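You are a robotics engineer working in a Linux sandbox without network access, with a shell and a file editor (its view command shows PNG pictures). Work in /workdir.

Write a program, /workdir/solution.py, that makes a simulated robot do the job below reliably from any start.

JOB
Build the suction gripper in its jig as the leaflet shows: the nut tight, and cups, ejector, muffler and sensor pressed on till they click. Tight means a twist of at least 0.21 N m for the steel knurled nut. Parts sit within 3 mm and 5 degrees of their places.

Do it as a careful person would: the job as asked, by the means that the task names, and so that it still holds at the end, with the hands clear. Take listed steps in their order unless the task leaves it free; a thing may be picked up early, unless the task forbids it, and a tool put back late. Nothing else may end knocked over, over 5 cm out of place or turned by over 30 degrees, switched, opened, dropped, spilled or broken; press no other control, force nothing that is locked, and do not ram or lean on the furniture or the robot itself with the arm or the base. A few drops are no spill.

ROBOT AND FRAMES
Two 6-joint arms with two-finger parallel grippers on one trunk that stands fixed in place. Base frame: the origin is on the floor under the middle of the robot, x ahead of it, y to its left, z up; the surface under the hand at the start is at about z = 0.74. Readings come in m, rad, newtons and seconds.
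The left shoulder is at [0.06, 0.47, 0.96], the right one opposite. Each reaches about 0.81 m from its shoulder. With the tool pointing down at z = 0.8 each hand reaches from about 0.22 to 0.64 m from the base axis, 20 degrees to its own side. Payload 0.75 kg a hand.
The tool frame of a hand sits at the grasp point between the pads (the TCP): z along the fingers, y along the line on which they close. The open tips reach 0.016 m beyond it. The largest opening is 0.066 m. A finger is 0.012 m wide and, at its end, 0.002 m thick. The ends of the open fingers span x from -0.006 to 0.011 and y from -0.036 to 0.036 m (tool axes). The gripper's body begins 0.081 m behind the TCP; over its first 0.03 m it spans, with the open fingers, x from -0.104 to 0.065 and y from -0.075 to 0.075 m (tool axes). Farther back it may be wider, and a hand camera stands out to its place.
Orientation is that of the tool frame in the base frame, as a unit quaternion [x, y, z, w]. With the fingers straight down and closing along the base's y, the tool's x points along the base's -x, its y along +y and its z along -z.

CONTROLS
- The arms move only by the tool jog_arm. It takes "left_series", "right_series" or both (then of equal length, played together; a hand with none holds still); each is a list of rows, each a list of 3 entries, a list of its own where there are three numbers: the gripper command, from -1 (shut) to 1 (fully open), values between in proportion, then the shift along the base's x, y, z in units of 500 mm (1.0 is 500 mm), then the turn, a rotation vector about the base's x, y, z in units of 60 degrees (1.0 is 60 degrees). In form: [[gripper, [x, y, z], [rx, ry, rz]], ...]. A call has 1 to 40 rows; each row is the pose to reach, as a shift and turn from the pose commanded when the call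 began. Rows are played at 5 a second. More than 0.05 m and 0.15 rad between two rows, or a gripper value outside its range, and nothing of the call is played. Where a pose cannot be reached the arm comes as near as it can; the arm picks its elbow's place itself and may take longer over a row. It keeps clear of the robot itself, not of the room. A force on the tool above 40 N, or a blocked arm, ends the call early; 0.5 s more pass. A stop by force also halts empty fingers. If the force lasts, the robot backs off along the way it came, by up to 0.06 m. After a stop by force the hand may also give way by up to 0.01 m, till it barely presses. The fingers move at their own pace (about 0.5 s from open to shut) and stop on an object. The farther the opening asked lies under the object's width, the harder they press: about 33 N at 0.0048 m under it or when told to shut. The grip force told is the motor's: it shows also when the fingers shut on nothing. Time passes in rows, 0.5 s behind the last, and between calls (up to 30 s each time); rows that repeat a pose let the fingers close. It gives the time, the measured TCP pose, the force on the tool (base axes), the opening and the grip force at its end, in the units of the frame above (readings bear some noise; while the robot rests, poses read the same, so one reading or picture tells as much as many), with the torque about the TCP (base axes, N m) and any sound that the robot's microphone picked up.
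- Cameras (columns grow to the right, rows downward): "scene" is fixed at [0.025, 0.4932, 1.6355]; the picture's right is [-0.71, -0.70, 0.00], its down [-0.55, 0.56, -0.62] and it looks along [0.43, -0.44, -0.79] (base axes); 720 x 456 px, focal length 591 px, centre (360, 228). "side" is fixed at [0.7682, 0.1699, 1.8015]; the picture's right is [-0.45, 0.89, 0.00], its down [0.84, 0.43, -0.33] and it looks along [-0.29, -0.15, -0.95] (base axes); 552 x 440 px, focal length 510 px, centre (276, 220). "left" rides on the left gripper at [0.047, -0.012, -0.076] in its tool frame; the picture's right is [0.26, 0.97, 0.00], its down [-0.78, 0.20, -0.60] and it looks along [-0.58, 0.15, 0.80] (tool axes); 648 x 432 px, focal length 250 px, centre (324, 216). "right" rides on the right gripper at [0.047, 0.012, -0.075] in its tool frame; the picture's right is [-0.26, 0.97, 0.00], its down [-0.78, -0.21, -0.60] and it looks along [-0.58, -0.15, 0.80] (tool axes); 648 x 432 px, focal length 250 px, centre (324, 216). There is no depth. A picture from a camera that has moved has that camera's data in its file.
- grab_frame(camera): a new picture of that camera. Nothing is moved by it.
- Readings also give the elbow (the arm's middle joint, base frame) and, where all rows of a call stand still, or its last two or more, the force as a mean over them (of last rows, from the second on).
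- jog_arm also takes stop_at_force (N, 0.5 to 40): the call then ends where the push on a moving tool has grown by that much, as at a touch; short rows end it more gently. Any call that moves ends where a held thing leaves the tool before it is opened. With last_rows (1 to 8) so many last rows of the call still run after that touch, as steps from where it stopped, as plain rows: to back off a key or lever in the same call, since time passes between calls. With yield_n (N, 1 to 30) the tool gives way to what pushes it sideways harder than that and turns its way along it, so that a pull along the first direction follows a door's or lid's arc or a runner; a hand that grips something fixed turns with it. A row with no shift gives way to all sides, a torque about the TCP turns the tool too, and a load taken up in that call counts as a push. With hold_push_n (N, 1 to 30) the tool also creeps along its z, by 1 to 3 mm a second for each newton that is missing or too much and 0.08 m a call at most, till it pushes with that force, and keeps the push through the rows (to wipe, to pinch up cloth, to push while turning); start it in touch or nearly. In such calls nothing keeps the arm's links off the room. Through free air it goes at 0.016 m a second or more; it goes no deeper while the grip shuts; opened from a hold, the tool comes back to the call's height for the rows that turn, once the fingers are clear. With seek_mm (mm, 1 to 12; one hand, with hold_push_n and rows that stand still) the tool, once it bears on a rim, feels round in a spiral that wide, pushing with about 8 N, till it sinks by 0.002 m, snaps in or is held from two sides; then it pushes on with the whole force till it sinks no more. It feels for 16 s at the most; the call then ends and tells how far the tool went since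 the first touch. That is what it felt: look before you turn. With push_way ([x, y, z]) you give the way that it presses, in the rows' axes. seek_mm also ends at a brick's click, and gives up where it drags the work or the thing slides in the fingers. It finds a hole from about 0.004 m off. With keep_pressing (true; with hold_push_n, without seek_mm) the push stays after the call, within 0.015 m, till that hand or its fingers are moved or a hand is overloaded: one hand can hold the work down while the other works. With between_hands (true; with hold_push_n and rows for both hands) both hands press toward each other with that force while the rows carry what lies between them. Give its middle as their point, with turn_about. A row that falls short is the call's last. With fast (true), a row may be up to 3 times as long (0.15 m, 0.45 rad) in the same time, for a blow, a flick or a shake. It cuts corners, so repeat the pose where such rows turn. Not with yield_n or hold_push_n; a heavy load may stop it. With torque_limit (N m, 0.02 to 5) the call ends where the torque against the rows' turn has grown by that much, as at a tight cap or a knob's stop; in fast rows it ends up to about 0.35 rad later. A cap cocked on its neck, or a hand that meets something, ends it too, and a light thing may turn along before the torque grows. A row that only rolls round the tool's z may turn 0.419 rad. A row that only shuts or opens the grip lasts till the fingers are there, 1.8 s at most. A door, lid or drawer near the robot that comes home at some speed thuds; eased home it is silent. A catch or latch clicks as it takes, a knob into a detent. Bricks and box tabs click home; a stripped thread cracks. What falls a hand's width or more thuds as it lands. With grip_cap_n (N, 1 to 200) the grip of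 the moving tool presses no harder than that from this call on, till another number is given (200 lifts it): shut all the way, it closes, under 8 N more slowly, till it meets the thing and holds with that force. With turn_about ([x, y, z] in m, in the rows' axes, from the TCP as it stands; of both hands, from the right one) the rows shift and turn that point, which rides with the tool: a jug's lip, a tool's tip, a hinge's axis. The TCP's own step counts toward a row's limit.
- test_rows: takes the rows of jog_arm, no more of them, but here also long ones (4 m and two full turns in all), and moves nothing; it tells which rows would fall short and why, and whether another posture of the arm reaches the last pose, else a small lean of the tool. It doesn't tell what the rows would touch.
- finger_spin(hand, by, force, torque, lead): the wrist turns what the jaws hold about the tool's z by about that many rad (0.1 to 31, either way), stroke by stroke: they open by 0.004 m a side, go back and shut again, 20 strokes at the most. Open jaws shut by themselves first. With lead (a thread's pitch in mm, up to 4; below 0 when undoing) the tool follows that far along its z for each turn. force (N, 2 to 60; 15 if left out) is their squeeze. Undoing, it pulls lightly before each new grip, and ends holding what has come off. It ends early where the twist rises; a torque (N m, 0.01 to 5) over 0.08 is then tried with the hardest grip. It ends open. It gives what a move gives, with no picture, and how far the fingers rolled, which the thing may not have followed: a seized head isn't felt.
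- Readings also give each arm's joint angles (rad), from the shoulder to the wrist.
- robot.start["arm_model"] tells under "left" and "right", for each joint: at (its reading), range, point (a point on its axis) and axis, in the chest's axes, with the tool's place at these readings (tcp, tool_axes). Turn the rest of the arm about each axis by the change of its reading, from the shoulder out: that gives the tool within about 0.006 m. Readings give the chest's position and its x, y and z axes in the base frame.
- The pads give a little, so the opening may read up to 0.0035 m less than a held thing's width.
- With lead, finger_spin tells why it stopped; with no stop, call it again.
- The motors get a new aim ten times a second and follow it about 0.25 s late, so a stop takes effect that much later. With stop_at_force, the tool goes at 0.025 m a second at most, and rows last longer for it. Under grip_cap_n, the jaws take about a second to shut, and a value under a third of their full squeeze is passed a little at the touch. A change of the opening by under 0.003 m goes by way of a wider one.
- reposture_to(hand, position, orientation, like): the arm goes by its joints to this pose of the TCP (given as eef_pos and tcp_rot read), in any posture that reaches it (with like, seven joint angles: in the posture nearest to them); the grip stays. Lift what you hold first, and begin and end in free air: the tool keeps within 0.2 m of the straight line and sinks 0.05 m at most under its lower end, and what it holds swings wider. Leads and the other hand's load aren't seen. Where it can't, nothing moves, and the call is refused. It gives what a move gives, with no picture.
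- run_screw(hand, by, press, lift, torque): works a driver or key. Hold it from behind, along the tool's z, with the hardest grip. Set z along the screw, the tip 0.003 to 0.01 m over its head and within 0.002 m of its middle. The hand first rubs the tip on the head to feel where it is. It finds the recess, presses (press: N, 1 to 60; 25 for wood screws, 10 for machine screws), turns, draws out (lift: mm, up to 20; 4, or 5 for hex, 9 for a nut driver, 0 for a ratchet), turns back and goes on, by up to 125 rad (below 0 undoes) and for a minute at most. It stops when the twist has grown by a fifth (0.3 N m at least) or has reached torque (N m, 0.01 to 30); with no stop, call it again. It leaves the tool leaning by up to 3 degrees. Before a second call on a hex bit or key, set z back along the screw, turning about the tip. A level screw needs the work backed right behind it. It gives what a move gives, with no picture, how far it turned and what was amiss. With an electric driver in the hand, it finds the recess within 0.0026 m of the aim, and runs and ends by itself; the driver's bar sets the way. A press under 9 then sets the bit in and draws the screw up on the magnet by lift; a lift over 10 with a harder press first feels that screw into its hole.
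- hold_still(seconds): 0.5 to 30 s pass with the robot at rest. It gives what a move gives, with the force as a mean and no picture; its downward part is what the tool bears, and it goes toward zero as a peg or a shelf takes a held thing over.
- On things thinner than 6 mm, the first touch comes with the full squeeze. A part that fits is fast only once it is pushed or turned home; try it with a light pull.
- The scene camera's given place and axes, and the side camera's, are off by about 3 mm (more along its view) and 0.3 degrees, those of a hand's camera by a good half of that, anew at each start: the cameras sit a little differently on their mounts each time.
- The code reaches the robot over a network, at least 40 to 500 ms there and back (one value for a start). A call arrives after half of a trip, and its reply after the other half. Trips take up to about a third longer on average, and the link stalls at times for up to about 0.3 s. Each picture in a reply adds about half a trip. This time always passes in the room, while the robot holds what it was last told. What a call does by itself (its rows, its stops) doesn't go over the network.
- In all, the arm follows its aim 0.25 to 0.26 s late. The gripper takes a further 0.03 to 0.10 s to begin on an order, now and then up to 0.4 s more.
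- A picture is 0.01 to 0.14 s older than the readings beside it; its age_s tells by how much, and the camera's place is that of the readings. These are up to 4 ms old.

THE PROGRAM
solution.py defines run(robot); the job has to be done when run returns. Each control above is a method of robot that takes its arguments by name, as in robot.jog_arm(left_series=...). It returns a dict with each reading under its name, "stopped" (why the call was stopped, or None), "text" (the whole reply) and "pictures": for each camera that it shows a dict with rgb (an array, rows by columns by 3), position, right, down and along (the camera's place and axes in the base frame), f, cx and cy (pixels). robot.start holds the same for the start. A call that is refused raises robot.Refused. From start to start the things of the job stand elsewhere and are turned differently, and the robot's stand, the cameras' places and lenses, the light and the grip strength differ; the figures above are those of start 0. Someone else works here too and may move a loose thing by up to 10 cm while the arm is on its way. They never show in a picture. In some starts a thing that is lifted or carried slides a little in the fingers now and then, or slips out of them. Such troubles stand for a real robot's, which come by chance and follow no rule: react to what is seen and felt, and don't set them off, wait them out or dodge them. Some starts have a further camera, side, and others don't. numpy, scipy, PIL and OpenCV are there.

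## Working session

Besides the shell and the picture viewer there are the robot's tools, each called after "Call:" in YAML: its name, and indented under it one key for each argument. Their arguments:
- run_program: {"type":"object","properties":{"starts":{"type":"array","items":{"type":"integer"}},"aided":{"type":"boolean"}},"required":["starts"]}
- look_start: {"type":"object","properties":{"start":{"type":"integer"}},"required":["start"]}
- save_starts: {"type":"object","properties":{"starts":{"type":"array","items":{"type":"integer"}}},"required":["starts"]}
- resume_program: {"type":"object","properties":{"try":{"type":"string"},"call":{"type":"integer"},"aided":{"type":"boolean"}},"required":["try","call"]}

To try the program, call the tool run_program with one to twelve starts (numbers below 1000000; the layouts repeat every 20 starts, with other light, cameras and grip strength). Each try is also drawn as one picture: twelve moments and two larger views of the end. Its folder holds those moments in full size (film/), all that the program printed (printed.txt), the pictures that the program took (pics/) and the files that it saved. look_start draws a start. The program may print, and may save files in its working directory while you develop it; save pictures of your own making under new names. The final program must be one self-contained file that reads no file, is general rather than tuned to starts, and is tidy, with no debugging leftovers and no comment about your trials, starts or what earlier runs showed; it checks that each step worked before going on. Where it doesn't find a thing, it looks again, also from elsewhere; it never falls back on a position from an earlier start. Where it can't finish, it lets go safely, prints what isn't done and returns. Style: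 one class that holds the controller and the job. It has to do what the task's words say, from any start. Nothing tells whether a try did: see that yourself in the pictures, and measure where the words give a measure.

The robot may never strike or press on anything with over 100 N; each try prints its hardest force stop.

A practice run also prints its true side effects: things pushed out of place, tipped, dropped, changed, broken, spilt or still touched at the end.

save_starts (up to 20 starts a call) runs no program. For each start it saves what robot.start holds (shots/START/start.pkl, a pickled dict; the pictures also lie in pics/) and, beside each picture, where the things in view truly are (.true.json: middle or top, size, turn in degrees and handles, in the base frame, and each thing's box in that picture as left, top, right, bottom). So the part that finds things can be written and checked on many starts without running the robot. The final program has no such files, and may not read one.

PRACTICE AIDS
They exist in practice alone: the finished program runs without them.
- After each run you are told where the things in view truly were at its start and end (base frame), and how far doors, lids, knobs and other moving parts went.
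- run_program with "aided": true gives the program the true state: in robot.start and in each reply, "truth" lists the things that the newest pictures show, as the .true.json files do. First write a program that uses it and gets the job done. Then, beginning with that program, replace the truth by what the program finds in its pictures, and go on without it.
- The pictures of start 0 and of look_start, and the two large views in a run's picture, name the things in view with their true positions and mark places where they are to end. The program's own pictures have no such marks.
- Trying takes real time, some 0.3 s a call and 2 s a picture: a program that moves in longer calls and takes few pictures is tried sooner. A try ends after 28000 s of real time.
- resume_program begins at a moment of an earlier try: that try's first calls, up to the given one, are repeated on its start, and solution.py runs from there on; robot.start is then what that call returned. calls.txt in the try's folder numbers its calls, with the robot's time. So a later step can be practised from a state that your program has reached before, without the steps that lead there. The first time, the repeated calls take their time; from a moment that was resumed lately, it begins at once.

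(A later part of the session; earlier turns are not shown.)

```bash
cd /workdir && cat src/e_search.py && sed -n 1,260p src/f_builder.py
```

```text
# ---------------------------------------------------------------- finding things by their colours

# Logarithms of green over red, of blue over green and of the brightness over the mat's: means, then deviations.
TONES = {
    "mat": (0.22, 0, 0, 0.055, 0.04, 0.3), "plate": (0.01, 0.025, 0, 0.045, 0.04, 0.35),
    "black": (0.05, 0.14, -0.83, 0.06, 0.07, 0.22), "tray": (0.035, 0.11, -0.6, 0.06, 0.055, 0.18),
    "orange": (-0.58, -0.5, -0.15, 0.13, 0.13, 0.35), "red": (-0.78, 0.09, -0.4, 0.17, 0.08, 0.35),
    "blue": (0.48, 0.33, 0, 0.12, 0.07, 0.35), "yellow": (-0.15, -0.68, 0.2, 0.07, 0.19, 0.35),
    "white": (-0.01, -0.02, 0.55, 0.045, 0.04, 0.25), "alloy": (0, 0, 0.2, 0.05, 0.04, 0.35),
    "steel": (0.01, -0.01, 0.05, 0.06, 0.055, 0.45), "hole": (0, 0.08, -0.6, 0.3, 0.15, 0.4),
    "room": (0, 0, 0, 9, 9, 9), "finger": (0.04, 0.1, -0.6, 0.15, 0.15, 0.5),
}


def likeness(view):
    """For each stuff and pixel, from 0 to 1, how well the pixel's colour suits that stuff."""
    if view.likeness is None:
        logs = np.log(cv2.GaussianBlur(view.image, (0, 0), 0.7) + 6)
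        tones = np.dstack([logs[..., 1] - logs[..., 0], logs[..., 2] - logs[..., 1], logs.mean(2)])
        on_mat = (np.abs(tones[..., 0] - 0.22) < 0.11) & (np.abs(tones[..., 1]) < 0.07)
        tones[..., 2] -= np.median(tones[..., 2][on_mat] if on_mat.sum() > 2000 else tones[..., 2])
        table = np.array([TONES[name] for name in COLOURS], np.float32)
        view.likeness = np.array([1 / (1 + (np.sum(((tones - t[:3]) / t[3:]) ** 2, 2) / 7) ** 2) for t in table])
    return view.likeness


def cloud_of(bodies):
    return np.vstack([moved(placed(b), part.corners) for b in bodies for part in b.shape])


def rendering(view, bodies, side=36):
    """A square grid of pixels over the bodies, with what each would show if nothing else were there."""
    eye = placed(view.camera)[:3, 3]
    corners = project(view, cloud_of(bodies))[0].clip(-400, 1100)
    low, high = corners.min(0), corners.max(0)
    rim = 0.14 * (high - low).min() + 2
    pixels = np.stack(np.meshgrid(*np.linspace(low - rim, high + rim, side).T), -1).reshape(-1, 2)
    lines = sight_lines(view, pixels)
    depth, stuff, _ = cast(eye, lines, bodies)
    return pixels, lines, depth, stuff


def resemblance(view, bodies, others):
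    """How well the colours suit the bodies where these should show, and what share of them should."""
    pixels, lines, depth, stuff = rendering(view, bodies)
    others = [b for b in others if not any(b is own for own in bodies)]
    shown = (depth < cast(placed(view.camera)[:3, 3], lines, others)[0] + 0.3 * MM) & inside(view, pixels, 1)
    shown &= np.isfinite(depth)
    if not shown.any():
        return 0.0, 0.0
    columns, rows = pixels[shown].round().astype(int).T
    weight = np.bincount(stuff[shown])[stuff[shown]] ** -0.3
    suits = likeness(view)[stuff[shown], rows, columns]
    return float(weight @ suits / weight.sum()), float(shown.sum() / np.isfinite(depth).sum())


def template(view, bodies):
    """Points on the bodies with their stuff, and points just outside their outline."""
    side = 28
    _, lines, depth, stuff = rendering(view, bodies, side)
    hit = np.isfinite(depth)
    if hit.sum() < 8:
        return None
    mask = hit.reshape(side, side).astype(np.uint8)
    around = np.flatnonzero(cv2.dilate(mask, np.ones((5, 5))) > cv2.dilate(mask, np.ones((3, 3))))
    share = np.cumsum(np.bincount(stuff[hit])[stuff[hit]] ** -0.5)
    chosen = np.flatnonzero(hit)[np.searchsorted(share, (np.arange(60) + 0.5) / 60 * share[-1])]
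    around = around[np.linspace(0, len(around) - 1, 24).astype(int)]
    eye = placed(view.camera)[:3, 3]
    points = eye + lines[chosen] * depth[chosen, None]
    beside = eye + lines[around] * ((points[:, 2].mean() - eye[2]) / lines[around, 2])[:, None]
    return np.vstack([points, beside]), stuff[chosen], np.bincount(stuff[hit]).argmax()


def covered(view, bodies):
    """The pixels that the bodies take up."""
    mask = np.zeros(view.image.shape[:2], np.uint8)
    for thing in bodies:
        for part in thing.shape:
            pixels, depth = project(view, moved(placed(thing), part.corners))
            if depth.max() > 0.01:
                cv2.fillConvexPoly(mask, cv2.convexHull(pixels.clip(-9000, 9000).astype(np.int32)), 1)
    return mask > 0


def likely_poses(view, bodies, rests, period, area, hidden, count=3):
    """The poses of the first body, from a grid over the area and all turns of each rest, that suit the colours best."""
    maps = np.pad(np.where(hidden, np.float32(0.4), likeness(view)), ((0, 0), (1, 1), (1, 1)), constant_values=0.4)
    leader, before = bodies[0], bodies[0].T
    radius = np.ptp(cloud_of(bodies), axis=0)[:2].max() / 2
    pitch = np.clip(0.2 * radius, 3 * MM, 9 * MM)
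    grid = np.stack(np.meshgrid(np.arange(*area[0], pitch), np.arange(*area[1], pitch), [0]), -1).reshape(-1, 3)
    grid = grid[inside(view, project(view, grid + TABLE * UP)[0], 10)]
    tiles = np.unique(np.floor(grid / 0.16), axis=0, return_inverse=True)[1].ravel()
    found = []
    for places in (grid[tiles == k] for k in np.unique(tiles)):
        middle = places.mean(0)
        for rest in rests:
            turn = period if lean_of(rest) < 0.5 else 2 * np.pi
            for yaw in np.linspace(0, turn, max(1, int(turn * radius / pitch / 1.7)), endpoint=False):
                leader.T = upright(middle, yaw) @ rest
                sampled = template(view, bodies)
                if sampled is None:
                    continue
                points, stuff, main = sampled
                pixels = project(view, points[None] + (places - middle)[:, None])[0] + 1.5
                columns, rows = (pixels[..., k].clip(0, maps.shape[2 - k] - 1).astype(int) for k in (0, 1))
                within = maps[stuff, rows[:, :len(stuff)], columns[:, :len(stuff)]].mean(1)
                merit = within * (1 - 0.7 * maps[main, rows[:, len(stuff):], columns[:, len(stuff):]].mean(1))
                for _ in range(count):
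                    best = merit.argmax()
                    found.append((merit[best], shifted(leader.T, places[best] - middle)))
                    merit[np.linalg.norm(places - places[best], axis=1) < radius] = 0
    leader.T = before
    poses = []
    for merit, T in sorted(found, key=lambda entry: -entry[0]):
        steps = [twist_between(T, other) for other in poses]
        if merit > 0.3 and all(np.linalg.norm(s[:3]) + radius * np.linalg.norm(s[3:]) > 0.8 * radius for s in steps):
            poses.append(T)
            if len(poses) == count:
                break
    return poses


def resting_spread(T, shift_mm, turn_deg):
    """Covariance, in its own axes, of a thing that may slide and turn on a level face."""
    axes = np.kron(np.eye(2), T[:3, :3])
    return axes.T @ spread([shift_mm, shift_mm, 0.15], [0.15, 0.15, turn_deg]) @ axes


# ---------------------------------------------------------------- the job

def handling(width, grip, entry, period=0.0, press=0.0):
    """How a part is held (mm), how far above its seat it meets its guide, its symmetry, and its clicking force."""
    return SimpleNamespace(width=width * MM, grip=np.array(grip) * MM, entry=entry * MM, period=period, press=press)


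FULL_TURN = 2 * np.pi
HANDLING = {
    "flange": handling(40, (0, 0, 26), 7.8, np.pi / 2),
    "stem": handling(16, (0, 0, 18), 10.2),
    "frame": handling(28, (-33, -90, 6), 41, FULL_TURN),
    "nut": handling(31.4, (0, 0, 10), 14),
    "ejector": handling(24, (0, 0, 16), 7, FULL_TURN, 22),
    "sensor": handling(25, (0, 0, 15), 7, FULL_TURN, 22),
    "muffler": handling(15.6, (0, 0, 19), 10, press=22),
    "sleeve": handling(17.8, (0, 0, 13), 33),
    "cup": handling(30, (0, 0, 23), 13, press=22),
}
LOOKS_ALIKE = {"flange": 0, "nut": 0, "stem": 0, "sleeve": 0, "cup": 0, "muffler": 0, "holder": np.pi / 2}
SKINS = {name: skin(shape) for name, shape in SHAPES.items()}
BENCH = ((0.27, 0.76), (-0.56, 0.58))
LOOKOUTS = [(0.53, 0.02), (0.55, 0.33), (0.43, -0.2), (0.61, -0.22), (0.53, -0.38), (0.42, 0.2), (0.64, 0.2),
            (0.42, 0.45), (0.65, 0.45), (0.4, -0.4), (0.66, -0.42), (0.38, 0.0)]
FULL_OPENING = 0.066
BREAKAWAY = np.array([6, 0, 12, 10, 12, 14]) * 1e-3
SCATTER = np.array([1.2, 1.5, 2, 2, 2, 3]) * 1e-3


class GripperBuilder:
    """Steers the two arms by their cameras and builds the gripper."""

    def __init__(self, robot):
        self.robot = robot
        self.things = []
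        self.views = {}
        self.jig = None
        self.left, self.right = self.arms = [self.new_arm(side) for side in ("left", "right")]
        self.take_readings(robot.start)
        for arm in self.arms:
            arm.aim = arm.q - sag_of(arm.q)

    def new_arm(self, side):
        hand = body([], np.eye(4), name="hand")
        return SimpleNamespace(side=side, shoulder=SHOULDERS[side] + self.robot.start["chest position"], hand=hand,
                               camera=body([], camera_mount(side), parent=hand), bulk=hand_body(side), load=None,
                               errors=np.zeros(len(ERROR_SPREAD)), doubt=np.diag(ERROR_SPREAD ** 2), q=None, aim=None,
                               last_look=None, opening=None, jaws=FULL_OPENING, parked=False)

    def other(self, arm):
        return self.right if arm is self.left else self.left

    # ------------------------------------------------------------ moving

    def take_readings(self, reply):
        self.reply = reply
        for arm in self.arms:
            arm.q = np.delete(reply[f"{arm.side}_joint angles"], 2) * JOINT_SIGNS[arm.side]
            arm.hand.T = true_pose(arm, arm.q)
            opening = reply[f"{arm.side}_opening"]
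            if arm.opening is None or abs(opening - arm.opening) > 0.25 * MM:
                arm.opening, arm.hand.shape = opening, fingers(opening)

    def jog(self, arm, aims):
        """Plays joint aims as rows. Tells whether all of them were played."""
        arm.parked = False
        steps = [arm.aim]
        for aim in aims:
            step = twist_between(arm_pose(steps[-1]), arm_pose(aim))
            count = int(max(np.linalg.norm(step[:3]) / 0.04, np.linalg.norm(step[3:]) / 0.12)) + 1
            steps += list(np.linspace(steps[-1], aim, count + 1)[1:])
        for first in range(1, len(steps), 40):
            start, rows = arm_pose(arm.aim), []
            for T in map(arm_pose, steps[first:first + 40]):
                rows.append([float(2 * arm.jaws / FULL_OPENING - 1), ((T[:3, 3] - start[:3, 3]) / 0.5).tolist(),
                             (rotation_vector(T[:3, :3] @ start[:3, :3].T) / (60 * DEG)).tolist()])
            self.take_readings(self.robot.jog_arm(**{f"{arm.side}_series": rows}))
            arm.aim = steps[first:first + 40][-1]
            if self.reply["stopped"] or "out of reach" in self.reply["text"] or "short by" in self.reply["text"]:
                arm.aim = arm.q - sag_of(arm.q)
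                return False
        return True

    def set_jaws(self, arm, opening):
        arm.jaws = float(np.clip(opening, 0, FULL_OPENING))
        self.jog(arm, [arm.aim] * 3)

    def relax(self, arm):
        """Takes the strain off the joints, so that they stay where they are."""
        self.jog(arm, [arm.q - sag_of(arm.q)])

    def glide(self, arm, goal, pitch=0.02, relax=True):
        """Goes straight to a pose, with each joint's aim leading it by its friction."""
        start, path = arm.hand.T, [arm.q]
        turn = rotation_vector(start[:3, :3].T @ goal[:3, :3])
        count = int(max(np.linalg.norm(goal[:3, 3] - start[:3, 3]) / pitch, np.linalg.norm(turn) / 0.1)) + 1
        for share in np.arange(1, count + 1) / count:
            T = shifted(start @ twist_pose(np.r_[0, 0, 0, share * turn]), share * (goal[:3, 3] - start[:3, 3]))
            path.append(joints_for(arm, T, path[-1][3]))
        return self.follow(arm, path, relax)

    def follow(self, arm, path, relax=True):
        aims, way, turned_at = [], np.zeros(6), path[0]
        for q in path[1:]:
            way = np.where(np.abs(q - turned_at) > 0.002, np.sign(q - turned_at), way)
            turned_at = np.where(way * (q - turned_at) > 0, q, turned_at)
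            aims.append(q - sag_of(q) + way * drag_of(q))
        return self.jog(arm, aims + aims[-1:] * 2 + ([path[-1] - sag_of(path[-1])] if relax else []))

    def nudge(self, arm, goal, point):
        """One small correction that brings a point of the hand to its place, by the few joints that do it best.

        A joint that has stuck won't follow a small step, so it is first drawn back, upward, and run in again.
        """
        frame = pose(point)
        here = arm.hand.T @ frame
        scale = np.r_[1 / (np.array([0.5, 0.5, 1.3]) * MM), np.ones(3) / (0.9 * DEG)][:, None]
        axes = scale * np.kron(np.eye(2), here[:3, :3])
        J = axes @ slopes_of(lambda q: true_pose(arm, q) @ frame, arm.q)
        miss = axes @ twist_between(here, goal @ frame)
        choices = []
        for code in range(1, 64):
            used = np.array([code >> k & 1 for k in range(6)], bool)
            step = np.zeros(6)
            step[used] = np.linalg.solve(J[:, used].T @ J[:, used] + np.eye(used.sum()) / 0.05 ** 2, J[:, used].T @ miss)
            choices.append((np.sum((miss - J @ step) ** 2) + np.sum((J * SCATTER)[:, used] ** 2), code, used, step))
        _, _, used, step = min(choices, key=lambda choice: choice[:2])
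        small = used & (np.abs(step) < BREAKAWAY)
        way = np.where(small & (np.abs(J[2]) > 30), -np.sign(J[2]), np.sign(step))
        rest = arm.q + step - sag_of(arm.q)
        back = np.where(small, rest - way * (BREAKAWAY + drag_of(arm.q)), arm.q - sag_of(arm.q))
        return self.jog(arm, [back] * 2 * int(small.any()) + [rest + way * drag_of(arm.q)] * 3 + [rest])

    def miss(self, arm, goal, point):
        """How far a point of the hand lies beside and above its place."""
        offset = moved(arm.hand.T, point) - moved(goal, point)
        return np.hypot(offset[0], offset[1]), offset[2]

    def settle(self, arm, goal, point, beside, above=1.5 * MM):
        for _ in range(6):
            across, over = self.miss(arm, goal, point)
            if across < beside and abs(over) < above:
                return True
            self.nudge(arm, goal, point)
        return False

    def swing(self, arm, q):
        """Goes through free air by the joints; this also gives the arm a known aim again."""
        arm.parked = False
        arm.aim = q - sag_of(q) + np.clip((q - arm.q) / 0.01, -1, 1) * drag_of(q)
        T = shifted(arm_pose(arm.aim), arm.shoulder)
        self.take_readings(self.robot.reposture_to(
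            hand=arm.side, position=T[:3, 3].tolist(), orientation=Rotation.from_matrix(T[:3, :3]).as_quat().tolist(),
            like=np.insert(arm.aim * JOINT_SIGNS[arm.side], 2, 0).tolist()))

    def travel(self, arm, goal):
        """Goes to a pose, as high as it takes to pass over everything."""
        cloud = self.obstacles(arm.load)
        start = arm.hand.T
        for level in min(start[2, 3], goal[2, 3]) + np.arange(0, 0.25, 0.015):
            ends = [self.within_reach(arm, shifted(T, max(0, level - T[2, 3]) * UP)) for T in (start, goal)]
            path = np.linspace(joints_for(arm, ends[0], arm.q[3]), joints_for(arm, ends[1]), 14)
            if all(min(self.gaps(arm, true_pose(arm, q), cloud)) > 0.02 for q in path):
                break
        if level > start[2, 3] + 2 * MM:
            self.glide(arm, ends[0], relax=False)
        self.swing(arm, path[-1])
        if level > goal[2, 3] + 2 * MM:
            self.glide(arm, goal)

    def within_reach(self, arm, T):
        wrist = wrist_place(from_shoulder(arm, T))
        excess = np.hypot(wrist[0], wrist[1]) - np.sqrt(0.594 ** 2 - wrist[2] ** 2)
        return shifted(T, -max(0, excess) * unit(wrist * [1, 1, 0]))

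    def heading_to(self, arm, point):
        return np.arctan2(point[1] - arm.shoulder[1], point[0] - arm.shoulder[0])

    def park(self, arm):
        if not arm.parked:
            self.travel(arm, hand_pose(np.array([0.36, 0.92 * arm.shoulder[1], TABLE + 0.2]), 0, 0))
            arm.parked = True

    # ------------------------------------------------------------ planning

    def obstacles(self, *left_out):
        clouds = [moved(placed(b), SKINS[b.name]) for b in self.things if not any(rides_on(b, o) for o in left_out)]
        return np.vstack(clouds + [np.zeros((0, 3))])

    def gaps(self, arm, T, cloud, jaws=None):
        """The room round the fingers with their load, and round the rest of the hand."""
        cloud = cloud[np.sum((cloud - moved(T, [0, 0, -0.05])) ** 2, axis=1) < 0.26 ** 2]
        tips = gap_to(jaws or arm.hand.shape, T, cloud)
        if arm.load and not jaws:
            tips = min(tips, gap_to(arm.load.shape, T @ arm.load.T, cloud))
        corners = moved(from_shoulder(arm, T), np.vstack([part.corners for part in arm.bulk]))
        platform = np.maximum(corners[:, 0] - 0.16, corners[:, 2] + 0.125).min()
        return tips, min(gap_to(arm.bulk, T, cloud), platform - 0.01)

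    def strain(self, arm, T, cloud, jaws):
        """A cost of working at a pose and of coming up to it: tight reach, a straight wrist, little room."""
        cost = 0.0
        for distance in (0, 0.02, 0.05):
            there = backed_off(T, distance)
            q = joints_for(arm, there)
            reach = np.linalg.norm(wrist_place(from_shoulder(arm, there)))
            if reach > (0.597 if distance else 0.592) or np.any(q < JOINT_RANGE[0]) or np.any(q > JOINT_RANGE[1]):
                return np.inf
            tips, bulk = self.gaps(arm, there, cloud, jaws)
            if tips < 0.5 * MM or bulk < 2.5 * MM:
                return np.inf
            cost = max(cost, (max(0, reach - 0.555) / 0.02) ** 2 + (max(0, 0.3 - abs(q[4])) / 0.13) ** 2
                       + (max(0, 0.016 - bulk) / 0.005) ** 2 + (max(0, 0.004 - tips) / 0.002) ** 2 + q[3] ** 2)
        return cost

    def plan(self, arm, part, start, goal, period):
        """The easiest way for an arm to take a part from one pose to another: cost, grip, and the pose reached."""
        how = HANDLING[part.name]
        cloud, jaws = self.obstacles(part), fingers(how.width + 0.014)
        grips = [moved(T, how.grip) for T in (start, goal)]
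        sweeps = [self.heading_to(arm, grip) + np.arange(-60, 61, 15) * DEG for grip in grips]
        if how.period == FULL_TURN:
            sweeps[0] = yaw_of(start) + np.array([0, np.pi])
        pairs = [(a, b) for a in sweeps[0] for b in (
            sweeps[1] if period == 0 else a + yaw_of(goal) - yaw_of(start) + np.arange(0, FULL_TURN - 0.1, period))]
        best = SimpleNamespace(cost=np.inf)
        for tilt in np.arange(10, 51, 4) * DEG:
            costs = {}
            for headings in pairs:
                cost = (tilt / (25 * DEG)) ** 2
                for end, (grip, heading) in enumerate(zip(grips, headings)):
                    cost += wrapped(heading - self.heading_to(arm, grip)) ** 2
                    if cost < best.cost and (end, heading) not in costs:
                        costs[end, heading] = self.strain(arm, hand_pose(grip, heading, tilt), cloud, jaws)
                    cost += costs.get((end, heading), np.inf)
                if cost < best.cost:
                    best = SimpleNamespace(cost=cost, arm=arm, tilt=tilt, pick=headings[0], place=headings[1])
        return best

    # ------------------------------------------------------------ seeing

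    def picture(self, arm):
        return make_view(self.robot.grab_frame(camera=arm.side)["pictures"][arm.side], arm.camera)

    def family(self, thing):
        return [thing] + [b for b in self.things if b is not thing and rides_on(b, thing)]

    def calibrate_camera(self, arm):
        """Finds how the camera sits on the hand from where it sees the fingertips."""
        sightings = []
        for opening in (0.036, FULL_OPENING):
            self.set_jaws(arm, opening)
            view = self.picture(arm)
            sightings.append((view, finger_edges(view, arm.hand, arm.opening)))
        arm.camera.cov = spread(2, 0.17)
        refine(sightings, [arm.camera], [arm.camera.T], (5, 5, 4, 3, 2, 1.5, 1, 0.8, 0.7, 0.7))

    def look(self, arm, *things, view=None):
```

```bash
cd /workdir && sed -n 260,501p src/f_builder.py && cat tools/devtail.py tools/build.py exp2.py && cat runs/008_start0/log.txt
```

```text
    def look(self, arm, *things, view=None):
        """Corrects the poses of the hand and of these things by a picture. Tells whether it shows all of them."""
        view, hand = view or self.picture(arm), arm.hand
        J = self.doubt_hand(arm)
        expected, scene = hand.T, self.things + [hand]
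        for thing in things:
            thing.T = thing.prior
        anchors = [b for b in self.things if rides_on(b, self.jig) and not any(rides_on(b, t) for t in things)]
        anchored = bool(anchors) and visible_edges(view, anchors, scene).weight.sum() > 25
        if anchored and align(view, anchors, [hand], scene) < 0.35:
            hand.T, anchored = expected, False
        steady = anchored
        for thing in things:
            loose = not steady and not rides_on(thing, hand)
            before = hand.T
            align(view, self.family(thing), [thing] + [hand] * loose, scene)
            thing.seen = self.evidence(view, thing, scene) > 0.3
            steady |= loose and thing.seen
            if not thing.seen:
                thing.T, hand.T = thing.prior, before
        seen = [thing for thing in things if thing.seen]
        shown = anchors * anchored + [b for b in self.things if any(rides_on(b, thing) for thing in seen)]
        if shown:
            for _ in range(2):
                view.edges = visible_edges(view, shown, scene)
                cov = refine([(view, view.edges)], [hand] + seen, [expected] + [b.prior for b in seen], (1, 0.7, 0.7))
            gain = arm.doubt @ J.T @ np.linalg.inv(hand.cov)
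            arm.errors = arm.errors + gain @ twist_between(expected, hand.T)
            arm.doubt = arm.doubt - gain @ (hand.cov - cov[:6, :6]) @ gain.T
            hand.T = true_pose(arm, arm.q)
        for thing in seen:
            if thing.parent is None:
                thing.prior = thing.T
        view.anchored = anchored
        self.view = view
        return len(seen) == len(things)

    def doubt_hand(self, arm):
        """Lets what was learned at the last look fade with the way gone since, and gives the hand its covariance."""
        fade = np.ones(len(ERROR_SPREAD))
        if arm.last_look is not None:
            fade[PASSING] = np.exp(-np.linalg.norm(arm.q - arm.last_look) - 0.02)
        arm.errors, arm.last_look = arm.errors * fade, arm.q
        arm.doubt = arm.doubt * np.outer(fade, fade) + np.diag(ERROR_SPREAD ** 2 * (1 - fade ** 2))
        J = slopes_of(lambda errors: true_pose(arm, arm.q, errors), arm.errors)
        arm.hand.T, arm.hand.cov = true_pose(arm, arm.q), J @ arm.doubt @ J.T
        return J

    def evidence(self, view, thing, scene):
        """From 0 to 1, how well a picture bears out the edges and the colours of a thing where it is thought to be."""
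        bodies = self.family(thing)
        edges = visible_edges(view, bodies, scene)
        if edges.weight.sum() < 3:
            return 0.0
        _, pixels, normals, _ = edge_pixels(view, edges)
        offset, strength = nearest_edges(view, edges, pixels, normals, np.full(len(pixels), 1.3))
        edges.match = strength ** 2 / (strength ** 2 + 0.035 ** 2) * np.exp(-0.5 * (offset / 0.9) ** 2)
        colours, thing.shown = resemblance(view, bodies, scene)
        thing.marks = (support(edges)[0], colours)
        return support(edges)[0] * colours

    def overlook(self, arm, spot, turn=0.0, tilt=12 * DEG, distance=0.31):
        """Goes to where the camera has a spot of the table in plain view."""
        self.park(self.other(arm))
        spot = np.array([spot[0], spot[1], TABLE])
        axes = hand_pose(spot, self.heading_to(arm, spot) + turn, tilt)[:3, :3]
        eye = spot - distance * axes @ np.array([-0.29, 0, 0.957])
        arm.jaws = FULL_OPENING
        self.travel(arm, self.within_reach(arm, pose(eye - axes @ arm.camera.T[:3, 3], axes)))

    def view_of(self, spot):
        """A picture of a spot of the table; it is taken once and then kept."""
        if spot not in self.views:
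            arm = self.left if spot[1] > -0.02 else self.right
            self.overlook(arm, spot)
            view = self.picture(arm)
            self.look(arm, view=view)
            view.hand = body(arm.hand.shape, arm.hand.T, arm.hand.cov)
            view.camera = body([], arm.camera.T, parent=view.hand)
            self.views[spot] = view
        return self.views[spot]

    def match(self, view, thing, levels, area):
        """The best pose for a thing in a picture, and its merit."""
        bodies, period = self.family(thing), LOOKS_ALIKE.get(thing.name, FULL_TURN)
        known = [b for b in self.things if not rides_on(b, thing)] + [view.hand]
        rests, hand_pose_before = [pose(level * UP) for level in levels], view.hand.T
        free = [thing] + [view.hand] * (self.jig is None)
        results = [(0.0, thing.T)]
        for T in likely_poses(view, bodies, rests, period, area, covered(view, known)):
            thing.T, thing.cov = T, resting_spread(T, 5, 5 if period else 0.1)
            align(view, bodies, free, known)
            results.append((self.evidence(view, thing, known) * min(1, thing.shown + 0.3), thing.T))
            view.hand.T = hand_pose_before
        return max(results, key=lambda result: result[0])

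    def find(self, thing, near, levels=(TABLE,)):
        """Searches the bench for a thing, from a point outward, till it is plainly seen."""
        best = (0.0, None)
        for spot in sorted(LOOKOUTS, key=lambda spot: np.hypot(spot[0] - near[0], spot[1] - near[1])):
            best = max(best, self.match(self.view_of(spot), thing, levels, BENCH), key=lambda result: result[0])
            if best[0] > 0.48:
                break
        if best[0] < 0.33:
            raise RuntimeError(f"the {thing.name} was not found")
        self.leave(thing, best[1], 5)

    def leave(self, thing, T, doubt_mm):
        """Notes that a thing rests loose at a pose."""
        thing.parent, thing.T, thing.prior = None, T, T
        thing.cov = resting_spread(T, doubt_mm, doubt_mm if LOOKS_ALIKE.get(thing.name, 1) else 0.1)

    def attach(self, thing, parent, T, cov):
        thing.parent, thing.T, thing.prior, thing.cov = parent, T, T, cov

    def add(self, name, parent=None, at=(0, 0, 0)):
        thing = body(SHAPES[name], np.eye(4), name=name)
        self.attach(thing, parent, pose(np.array(at) * MM), spread([0.6, 0.6, 0.15], 0.2))
        self.things.append(thing)
        return thing

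    def survey(self):
        for arm in self.arms:
            self.park(arm)
            self.calibrate_camera(arm)
        self.view_of(LOOKOUTS[0])
        jig = self.add("jig")
        self.find(jig, LOOKOUTS[0])
        self.jig, self.views = jig, {}
        jig.T = upright(np.r_[jig.T[:2, 3], TABLE], yaw_of(jig.T))
        for arm in self.arms:
            for turn, tilt, distance in ((0, 12, 0.3), (-35, 25, 0.22), (35, 25, 0.22)):
                self.overlook(arm, jig.T[:3, 3], turn * DEG, tilt * DEG, distance)
                self.look(arm)
        for name, near, level in (("frame", 3, 0.014), ("flange", 2, 0), ("holder", 4, 0), ("ejector", 2, 0),
                                  ("sensor", 4, 0), ("nut", 2, 0), ("tray", 1, 0)):
            self.view_of(LOOKOUTS[near])
            thing = self.add(name)
            if name == "holder":
                self.add("muffler", thing, (0, 0, 14))
            if name == "tray":
                for kind, x in (("stem", 60), ("sleeve", 0), ("cup", -60)):
                    for y in TRAY_COLUMNS:
                        self.add(kind, thing, (x, y, 8))
            self.find(thing, LOOKOUTS[near], (TABLE + level,))
        self.views = {}

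    def named(self, name):
        return [thing for thing in self.things if thing.name == name]

    # ------------------------------------------------------------ handling

    def look_at(self, arm, part):
        """Looks at a resting part, together with what it stands in."""
        chain = [part.parent, part] if part.parent not in (None, self.jig) else [part]
        return self.look(arm, *chain)

    def pick(self, part, plan):
        """Takes a part up. Tells whether the hand has it."""
        arm, how = plan.arm, HANDLING[part.name]
        self.park(self.other(arm))
        turn = plan.pick - yaw_of(placed(part))

        def grasp():
            heading = yaw_of(placed(part)) + turn if how.period == FULL_TURN else plan.pick
            return hand_pose(moved(placed(part), how.grip), heading, plan.tilt)

        if arm.jaws < FULL_OPENING:
            self.set_jaws(arm, FULL_OPENING)
        self.travel(arm, backed_off(grasp(), 0.065))
        if not self.look_at(arm, part):
            return False
        self.set_jaws(arm, how.width + 0.014)
        self.glide(arm, backed_off(grasp(), 0.022))
        if not self.look_at(arm, part):
            return False
        self.settle(arm, backed_off(grasp(), 0.022), GRIP_POINT, 2 * MM, 3 * MM)
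        self.glide(arm, shifted(grasp(), 1 * MM * UP), 0.008)
        self.settle(arm, grasp(), GRIP_POINT, 1.3 * MM, 1.2 * MM)
        self.look_at(arm, part)
        self.settle(arm, grasp(), GRIP_POINT, 1.5 * MM, 1.5 * MM)
        self.set_jaws(arm, 0)
        if abs(arm.opening - how.width + 0.001) > 0.004:
            self.set_jaws(arm, how.width + 0.014)
            self.glide(arm, backed_off(arm.hand.T, 0.05))
            return False
        part.cov = resting_spread(part.T, 1.2, 3 if how.period == FULL_TURN else 0.1)
        self.look_at(arm, part)
        T = placed(part)
        if how.period != FULL_TURN:
            T = upright(T[:3, 3], yaw_of(T) if how.period else plan.pick)
        self.attach(part, arm.hand, inverse(arm.hand.T) @ T, spread(0.6, [1, 1.5, 0.7]))
        arm.load = part
        self.glide(arm, shifted(arm.hand.T, 0.025 * UP), 0.008)
        return True

    def let_go(self, arm, parent, T, cov):
        part, arm.load = arm.load, None
        self.set_jaws(arm, HANDLING[part.name].width + 0.012)
        self.attach(part, parent, T, cov)
        self.glide(arm, backed_off(arm.hand.T, 0.05), 0.012)

    def set_down(self, arm, goal):
        """Stands the load on the table."""
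        part = arm.load
        self.travel(arm, backed_off(goal @ inverse(part.T), 0.03))
        self.look(arm, part)
        self.glide(arm, shifted(goal, 5 * MM * UP) @ inverse(part.T), 0.01)
        self.glide(arm, shifted(arm.hand.T, (goal[2, 3] - placed(part)[2, 3] - 3 * MM) * UP), 0.004, relax=False)
        self.relax(arm)
        T = placed(part)
        T = upright(np.r_[T[:2, 3], goal[2, 3]], yaw_of(T))
        self.let_go(arm, None, T, resting_spread(T, 2, 2))
        self.look(arm, part)
        self.leave(part, part.T, 4)

    def insert(self, arm, home, guide=()):
        """Threads the load into its guide. home() gives its seat. Tells whether it went in."""
        part = arm.load
        how = HANDLING[part.name]

        def over(height):
            return shifted(home(), (how.entry + height) * UP) @ inverse(part.T)

        self.travel(arm, backed_off(over(0), 0.045))
        self.look(arm, *guide, part)
        self.glide(arm, over(8 * MM), 0.012)
        for _ in range(6):
            self.look(arm, *guide, part)
            for _ in range(4):
                self.settle(arm, over(3 * MM), part.T[:3, 3], 0.6 * MM)
                self.look(arm, *guide, part)
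                across, above = self.miss(arm, over(3 * MM), part.T[:3, 3])
                if across < 0.9 * MM and abs(above) < 2 * MM:
                    break
            height = placed(part)[2, 3] - home()[2, 3]
            depth = min(how.entry, 12 * MM)
            self.glide(arm, shifted(arm.hand.T, (how.entry - depth - 3 * MM - height) * UP), 0.003, relax=False)
            if placed(part)[2, 3] - home()[2, 3] < how.entry - 0.6 * depth:
                return True
            self.glide(arm, over(5 * MM), 0.006)
        return False
import pickle, time, traceback, os
np.set_printoptions(linewidth=200, suppress=True, precision=2)
U6 = np.array([MM] * 3 + [DEG] * 3)
RESUME = None
LOGF = open('log.txt', 'w')
def say(*a):
    print(*a, file=LOGF, flush=True)
def overlay(view, edges, zoom=1.5):
    im = cv2.resize(np.clip(view.image * min(2.0, 110 / view.image.mean()), 0, 255).astype(np.uint8)[..., ::-1], None, fx=zoom, fy=zoom, interpolation=cv2.INTER_CUBIC)
    if edges is not None and len(edges.points):
        px = edge_pixels(view, edges)[1]; m = getattr(edges, 'match', np.zeros(len(px)))
        for p, k in zip(px, m):
            cv2.circle(im, tuple(((p + 0.5) * zoom * 16 - 8).astype(int)), 8, (0, 255, 0) if k > 0.4 else (0, 0, 255), -1, cv2.LINE_AA, 4)
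    return im[::-1, ::-1]
class Spy:
    def __init__(s, robot):
        s.r = robot; s.start = robot.start; s.Refused = robot.Refused; s.n = 0; s.truth = robot.start.get('truth'); s.pic = None
    def __getattr__(s, name):
        def call(**kw):
            s.n += 1
            try: r = getattr(s.r, name)(**kw)
            except s.Refused as e:
                say(s.n, name, 'REFUSED', e); raise
            if r.get('truth'): s.truth = r['truth']
            if name == 'grab_frame': s.pic = list(r['pictures'].values())[0]
            else:
                odd = [l for l in r['text'].split('\n') if not l.startswith(('left_', 'right_', 'chest', 'clock', 'left joints', 'right joints', 'truth'))]
                if odd or r['stopped']: say('   #', s.n, name, r['stopped'], odd)
            return r
        return call
class Dev(GripperBuilder):
    def __init__(s, robot):
        s.moves = []; s.looks = []
        if RESUME:
            st = pickle.load(open(RESUME, 'rb')); s.__dict__.update(st['state']); s.robot = Spy(robot); s.robot.n = st['n']; s.moves = []; s.looks = []
        else: super().__init__(Spy(robot))
    def state(s): return {k: v for k, v in s.__dict__.items() if k not in ('robot', 'moves', 'looks', 'view', 'reply', 'views')} | dict(views={})
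    def checkpoint(s, tag):
        s.take_readings(s.robot.hold_still(seconds=0.5))
        pickle.dump(dict(state=s.state(), n=s.robot.n), open(f'cp_{s.robot.n}.pkl', 'wb')); say('=== checkpoint', tag, s.robot.n, 'clock', s.reply['clock'], 'cpu', round(time.process_time()))
    def rec(s, kind, arm, q0, extra):
        s.moves.append((s.robot.n, kind, arm.side, q0, arm.q.copy(), arm.aim.copy(), extra, s.reply.get(arm.side + '_force'), s.reply.get(arm.side + '_moment'), arm.load.name if arm.load else None, s.reply['clock']))
    def jog(s, arm, aims):
        q0, a0 = arm.q, arm.aim; ok = super().jog(arm, aims); s.rec('jog', arm, q0, np.array([a0] + list(aims))); return ok
    def swing(s, arm, q):
        q0 = arm.q; super().swing(arm, q); s.rec('swing', arm, q0, q); say(s.robot.n, 'swing', arm.side, 'tcp', arm.hand.T[:3, 3] * 1e3, 'q', q, 'err', (arm.q - q) * 1e3, 't', s.reply['clock'])
    def glide(s, arm, goal, *a, **k):
        d = goal[:3, 3] - arm.hand.T[:3, 3]; ok = super().glide(arm, goal, *a, **k)
        say(s.robot.n, 'glide', arm.side, 'by', d * 1e3, 'miss', (arm.hand.T[:3, 3] - goal[:3, 3]) * 1e3, 'qerr', ((arm.q - joints_for(arm, goal, arm.q[3])) * 1e3).round(0), 'F', s.reply[arm.side + '_force']); return ok
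    def nudge(s, arm, goal, point):
        m = lambda: (moved(arm.hand.T, point) - moved(goal, point)) * 1e3
        a, q0 = m(), arm.q; ok = super().nudge(arm, goal, point)
        say(s.robot.n, 'nudge', a, '->', m(), 'want', ((arm.aim + sag_of(q0) - q0) * 1e3).round(0), 'got', ((arm.q - q0) * 1e3).round(0)); return ok
    def set_jaws(s, arm, o):
        super().set_jaws(arm, o); say(s.robot.n, 'jaws', round(o * 1e3, 1), '->', round(arm.opening * 1e3, 1), 'force', s.reply[arm.side + '_grasp_force'])
    def calibrate_camera(s, arm):
        super().calibrate_camera(arm); say('mount', arm.side, (arm.camera.T[:3, 3] - camera_mount(arm.side)[:3, 3]) * 1e3)
    def true_of(s, thing):
        T = placed(thing); best = None
        for t in s.robot.truth or []:
            if t['name'].split()[-1] == thing.name:
                c = moved(T, [-.006 * (thing.name == 'ejector'), 0, t['size'][2] / 2 - .01 * (thing.name == 'muffler')]); d = np.array(t['centre']) - c
                if best is None or np.linalg.norm(d) < np.linalg.norm(best[0]): best = (d, t)
        return '' if best is None else f"true {np.array(best[1]['centre']) * 1e3} yaw {best[1]['yaw'] + 90} tilt {best[1]['tilt']} d {best[0] * 1e3}"
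    def look(s, arm, *things, view=None):
        view = view or s.picture(arm); T0 = arm.hand.T; pri = [t.prior for t in things]
        pre = pickle.dumps(dict(state=s.state(), side=arm.side, things=[[k for k, b in enumerate(s.things) if b is t][0] for t in things], pic=s.robot.pic)) if KEEP else None
        if pre: open(f'pre_{s.robot.n}.pkl', 'wb').write(pre)
        ok = super().look(arm, *things, view=view); e = getattr(view, 'edges', None)
        say(s.robot.n, 'look', arm.side, 'anch' if view.anchored else '', 'hand', twist_between(T0, arm.hand.T) / U6, 'sup %.2f' % support(e)[0] if e is not None and hasattr(e, 'match') else '')
        for t, p in zip(things, pri):
            say('      ', t.name, 'ok' if t.seen else 'NOT SEEN', np.array(getattr(t, 'marks', 0)), 'v%.1f' % getattr(t, 'shown', 0), 'moved', twist_between(p, t.T) / U6, 'at', placed(t)[:3, 3] * 1e3, s.true_of(t))
        s.looks.append((s.robot.n, arm.side, arm.q.copy(), arm.hand.T.copy(), view.anchored, arm.load.name if arm.load else None))
        cv2.imwrite(f'o_{s.robot.n:04d}.jpg', overlay(view, e), [1, 88]); return ok
    def match(s, view, thing, *a):
        r = super().match(view, thing, *a); say(s.robot.n, 'match', thing.name, round(r[0], 2), r[1][:3, 3] * 1e3, round(yaw_of(r[1]) / DEG)); return r
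    def plan(s, arm, part, *a):
        t = time.process_time(); p = super().plan(arm, part, *a)
        say('plan', arm.side, part.name, round(p.cost, 1), *([np.array([p.tilt, p.pick, p.place]) / DEG] if np.isfinite(p.cost) else []), 'cpu', round(time.process_time() - t, 1)); return p
KEEP = True
def run(robot):
    b = Dev(robot)
    try: job(b)
    except Exception: say(traceback.format_exc()); print(traceback.format_exc()[-1500:])
    pickle.dump(dict(moves=b.moves, looks=b.looks), open('rec.pkl', 'wb'))
    say('end', b.robot.n, 'cpu', round(time.process_time())); print('calls', b.robot.n)
import sys,glob
src=''.join(open(f).read() for f in sorted(glob.glob('/workdir/src/[a-z]_*.py')))
if len(sys.argv)>1:
    src+='\n\n'+open('/workdir/tools/devtail.py').read()+'\n'+open(sys.argv[1]).read()
    for a in sys.argv[2:]: src+='\n'+a+'\n'
compile(src,'solution.py','exec'); open('/workdir/solution.py','w').write(src); print(len(src.splitlines()),'lines')
def job(b):
    print(os.getcwd(), os.path.exists('/workdir/NOTES.md'))
    b.survey()
    for t in b.things: say(t.name, placed(t)[:3,3]*1e3, round(yaw_of(placed(t))/DEG), b.true_of(t))
    for a in b.arms: say(a.side, a.errors*1e3)
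    b.checkpoint('survey')
    for k,at in enumerate(STEM_PLACES):
        home=b.jig.T@pose(np.array([*at,19])*MM)
        plans=[(b.plan(b.left,p,placed(p),home,0),p) for p in b.named('stem') if p.parent.name=='tray']
        plan,part=min(plans,key=lambda e:e[0].cost)
        if not b.pick(part,plan): return
        ok=b.insert(b.left,lambda:upright(home[:3,3],plan.place))
        say('inserted',ok)
        if not ok: return
        b.relax(b.left)
        b.let_go(b.left,b.jig,inverse(b.jig.T)@home,spread([.7,.7,3],.5))
        b.look(b.left,part)
        b.checkpoint('stem')
    b.park(b.left)
1 swing left tcp [366.01 431.7  949.71] q [-0.12 -0.1   2.06  0.    1.18 -0.12] err [-2.97 10.99 -7.51  3.    0.93 -2.97] t 1.5
2 jaws 36.0 -> 36.0 force 0.0
4 jaws 66.0 -> 66.0 force 0.1
mount left [-0.41 -0.1  -0.13]
6 swing right tcp [ 365.12 -431.7   948.17] q [ 0.12 -0.1   2.06 -0.    1.18  0.12] err [ 0.91 15.98 -7.5   2.    4.93 -3.09] t 7.5
7 jaws 36.0 -> 36.0 force 0.1
9 jaws 66.0 -> 66.2 force 0.1
mount right [ 1.54 -0.15 -0.02]
11 swing right tcp [ 364.64 -433.74  948.33] q [ 0.12 -0.1   2.06 -0.    1.18  0.12] err [-3.09 10.98 -2.5  -2.    0.93 -4.09] t 11.4
12 swing left tcp [472.93  90.27 937.63] q [-0.74  0.62  1.05 -0.01  1.27  0.03] err [-0.64 15.49  3.89 -4.74  1.4   0.78] t 13.3
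13 look left  hand [0. 0. 0. 0. 0. 0.] 
13 match jig 0.73 [531.3   33.02 740.  ] -2
14 swing left tcp [478.57  98.79 929.97] q [-0.72  0.61  1.09 -0.01  1.23  0.03] err [ 0.18 20.83 -8.75 -1.64  6.69  2.42] t 16.7
Traceback (most recent call last):
  File "solution.py", line 1399, in run
    try: job(b)
         ~~~^^^
  File "solution.py", line 1406, in job
    b.survey()
    ~~~~~~~~^^
  File "solution.py", line 1206, in survey
    self.look(arm)
    ~~~~~~~~~^^^^^
  File "solution.py", line 1385, in look
    ok = super().look(arm, *things, view=view); e = getattr(view, 'edges', None)
  File "solution.py", line 1094, in look
    shown = anchors * anchored + [b for b in self.things if any(rides_on(b, thing) for thing in seen)]
            ~~~~~~~~^~~~~~~~~~
TypeError: can't multiply sequence by non-int of type 'numpy.bool'

end 15 cpu 3
```

```bash
cd /workdir && python3 - <<'E'
p='src/f_builder.py'; s=open(p).read()
s=s.replace("shown = anchors * anchored + [b","shown = (anchors if anchored else []) + [b")
open(p,'w').write(s)
E
python3 tools/build.py exp2.py
```

```text
1422 lines
```

Call:
run_program:
  starts: [0]
  aided: true

```text
start 0: the program ran to its end; ended at 104 s after 68 calls; force stops 0; side effects: none; picture: runs/009_start0/film.png
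truly, at the start (base frame, m): round tool flange middle [0.415, -0.173, 0.767], turned -69.0 degrees; orange gripper frame middle [0.606, -0.197, 0.761], turned -93.0 degrees; steel cup stem middle [0.594, 0.439, 0.779], turned -90.0 degrees; red spring sleeve middle [0.534, 0.439, 0.758], turned -90.0 degrees; steel cup stem middle [0.595, 0.384, 0.779], turned -90.0 degrees; red spring sleeve middle [0.535, 0.384, 0.758], turned -90.0 degrees; steel cup stem middle [0.595, 0.329, 0.779], turned -90.0 degrees; red spring sleeve middle [0.535, 0.329, 0.758], turned -90.0 degrees; steel cup stem middle [0.596, 0.274, 0.779], turned -90.0 degrees; red spring sleeve middle [0.536, 0.274, 0.758], turned -90.0 degrees; blue suction cup middle [0.474, 0.438, 0.764], turned -90.0 degrees; blue suction cup middle [0.475, 0.383, 0.764], turned -90.0 degrees; blue suction cup middle [0.475, 0.328, 0.764], turned -90.0 degrees; blue suction cup middle [0.476, 0.273, 0.764], turned -90.0 degrees; steel knurled nut middle [0.403, -0.247, 0.747], turned -90.0 degrees; black vacuum ejector middle [0.464, -0.295, 0.752], turned -112.0 degrees
truly, at the end (base frame, m): round tool flange middle [0.415, -0.173, 0.767], turned -69.0 degrees; orange gripper frame middle [0.606, -0.197, 0.761], turned -93.0 degrees; steel cup stem middle [0.593, 0.442, 0.779], turned -90.0 degrees; red spring sleeve middle [0.533, 0.441, 0.758], turned -90.0 degrees; steel cup stem middle [0.593, 0.387, 0.779], turned -90.0 degrees; red spring sleeve middle [0.533, 0.386, 0.758], turned -90.0 degrees; steel cup stem middle [0.593, 0.332, 0.779], turned -90.0 degrees; red spring sleeve middle [0.533, 0.332, 0.758], turned -90.0 degrees; steel cup stem middle [0.593, 0.277, 0.779], turned -90.0 degrees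; red spring sleeve middle [0.533, 0.277, 0.758], turned -90.0 degrees; blue suction cup middle [0.472, 0.442, 0.764], turned -90.0 degrees; blue suction cup middle [0.472, 0.387, 0.764], turned -90.0 degrees; blue suction cup middle [0.472, 0.332, 0.764], turned -90.0 degrees; blue suction cup middle [0.472, 0.277, 0.764], turned -90.0 degrees; steel knurled nut middle [0.403, -0.247, 0.747], turned -90.0 degrees; black vacuum ejector middle [0.464, -0.295, 0.752], turned -112.0 degrees
/workdir/runs/009_start0 True
calls 68
```

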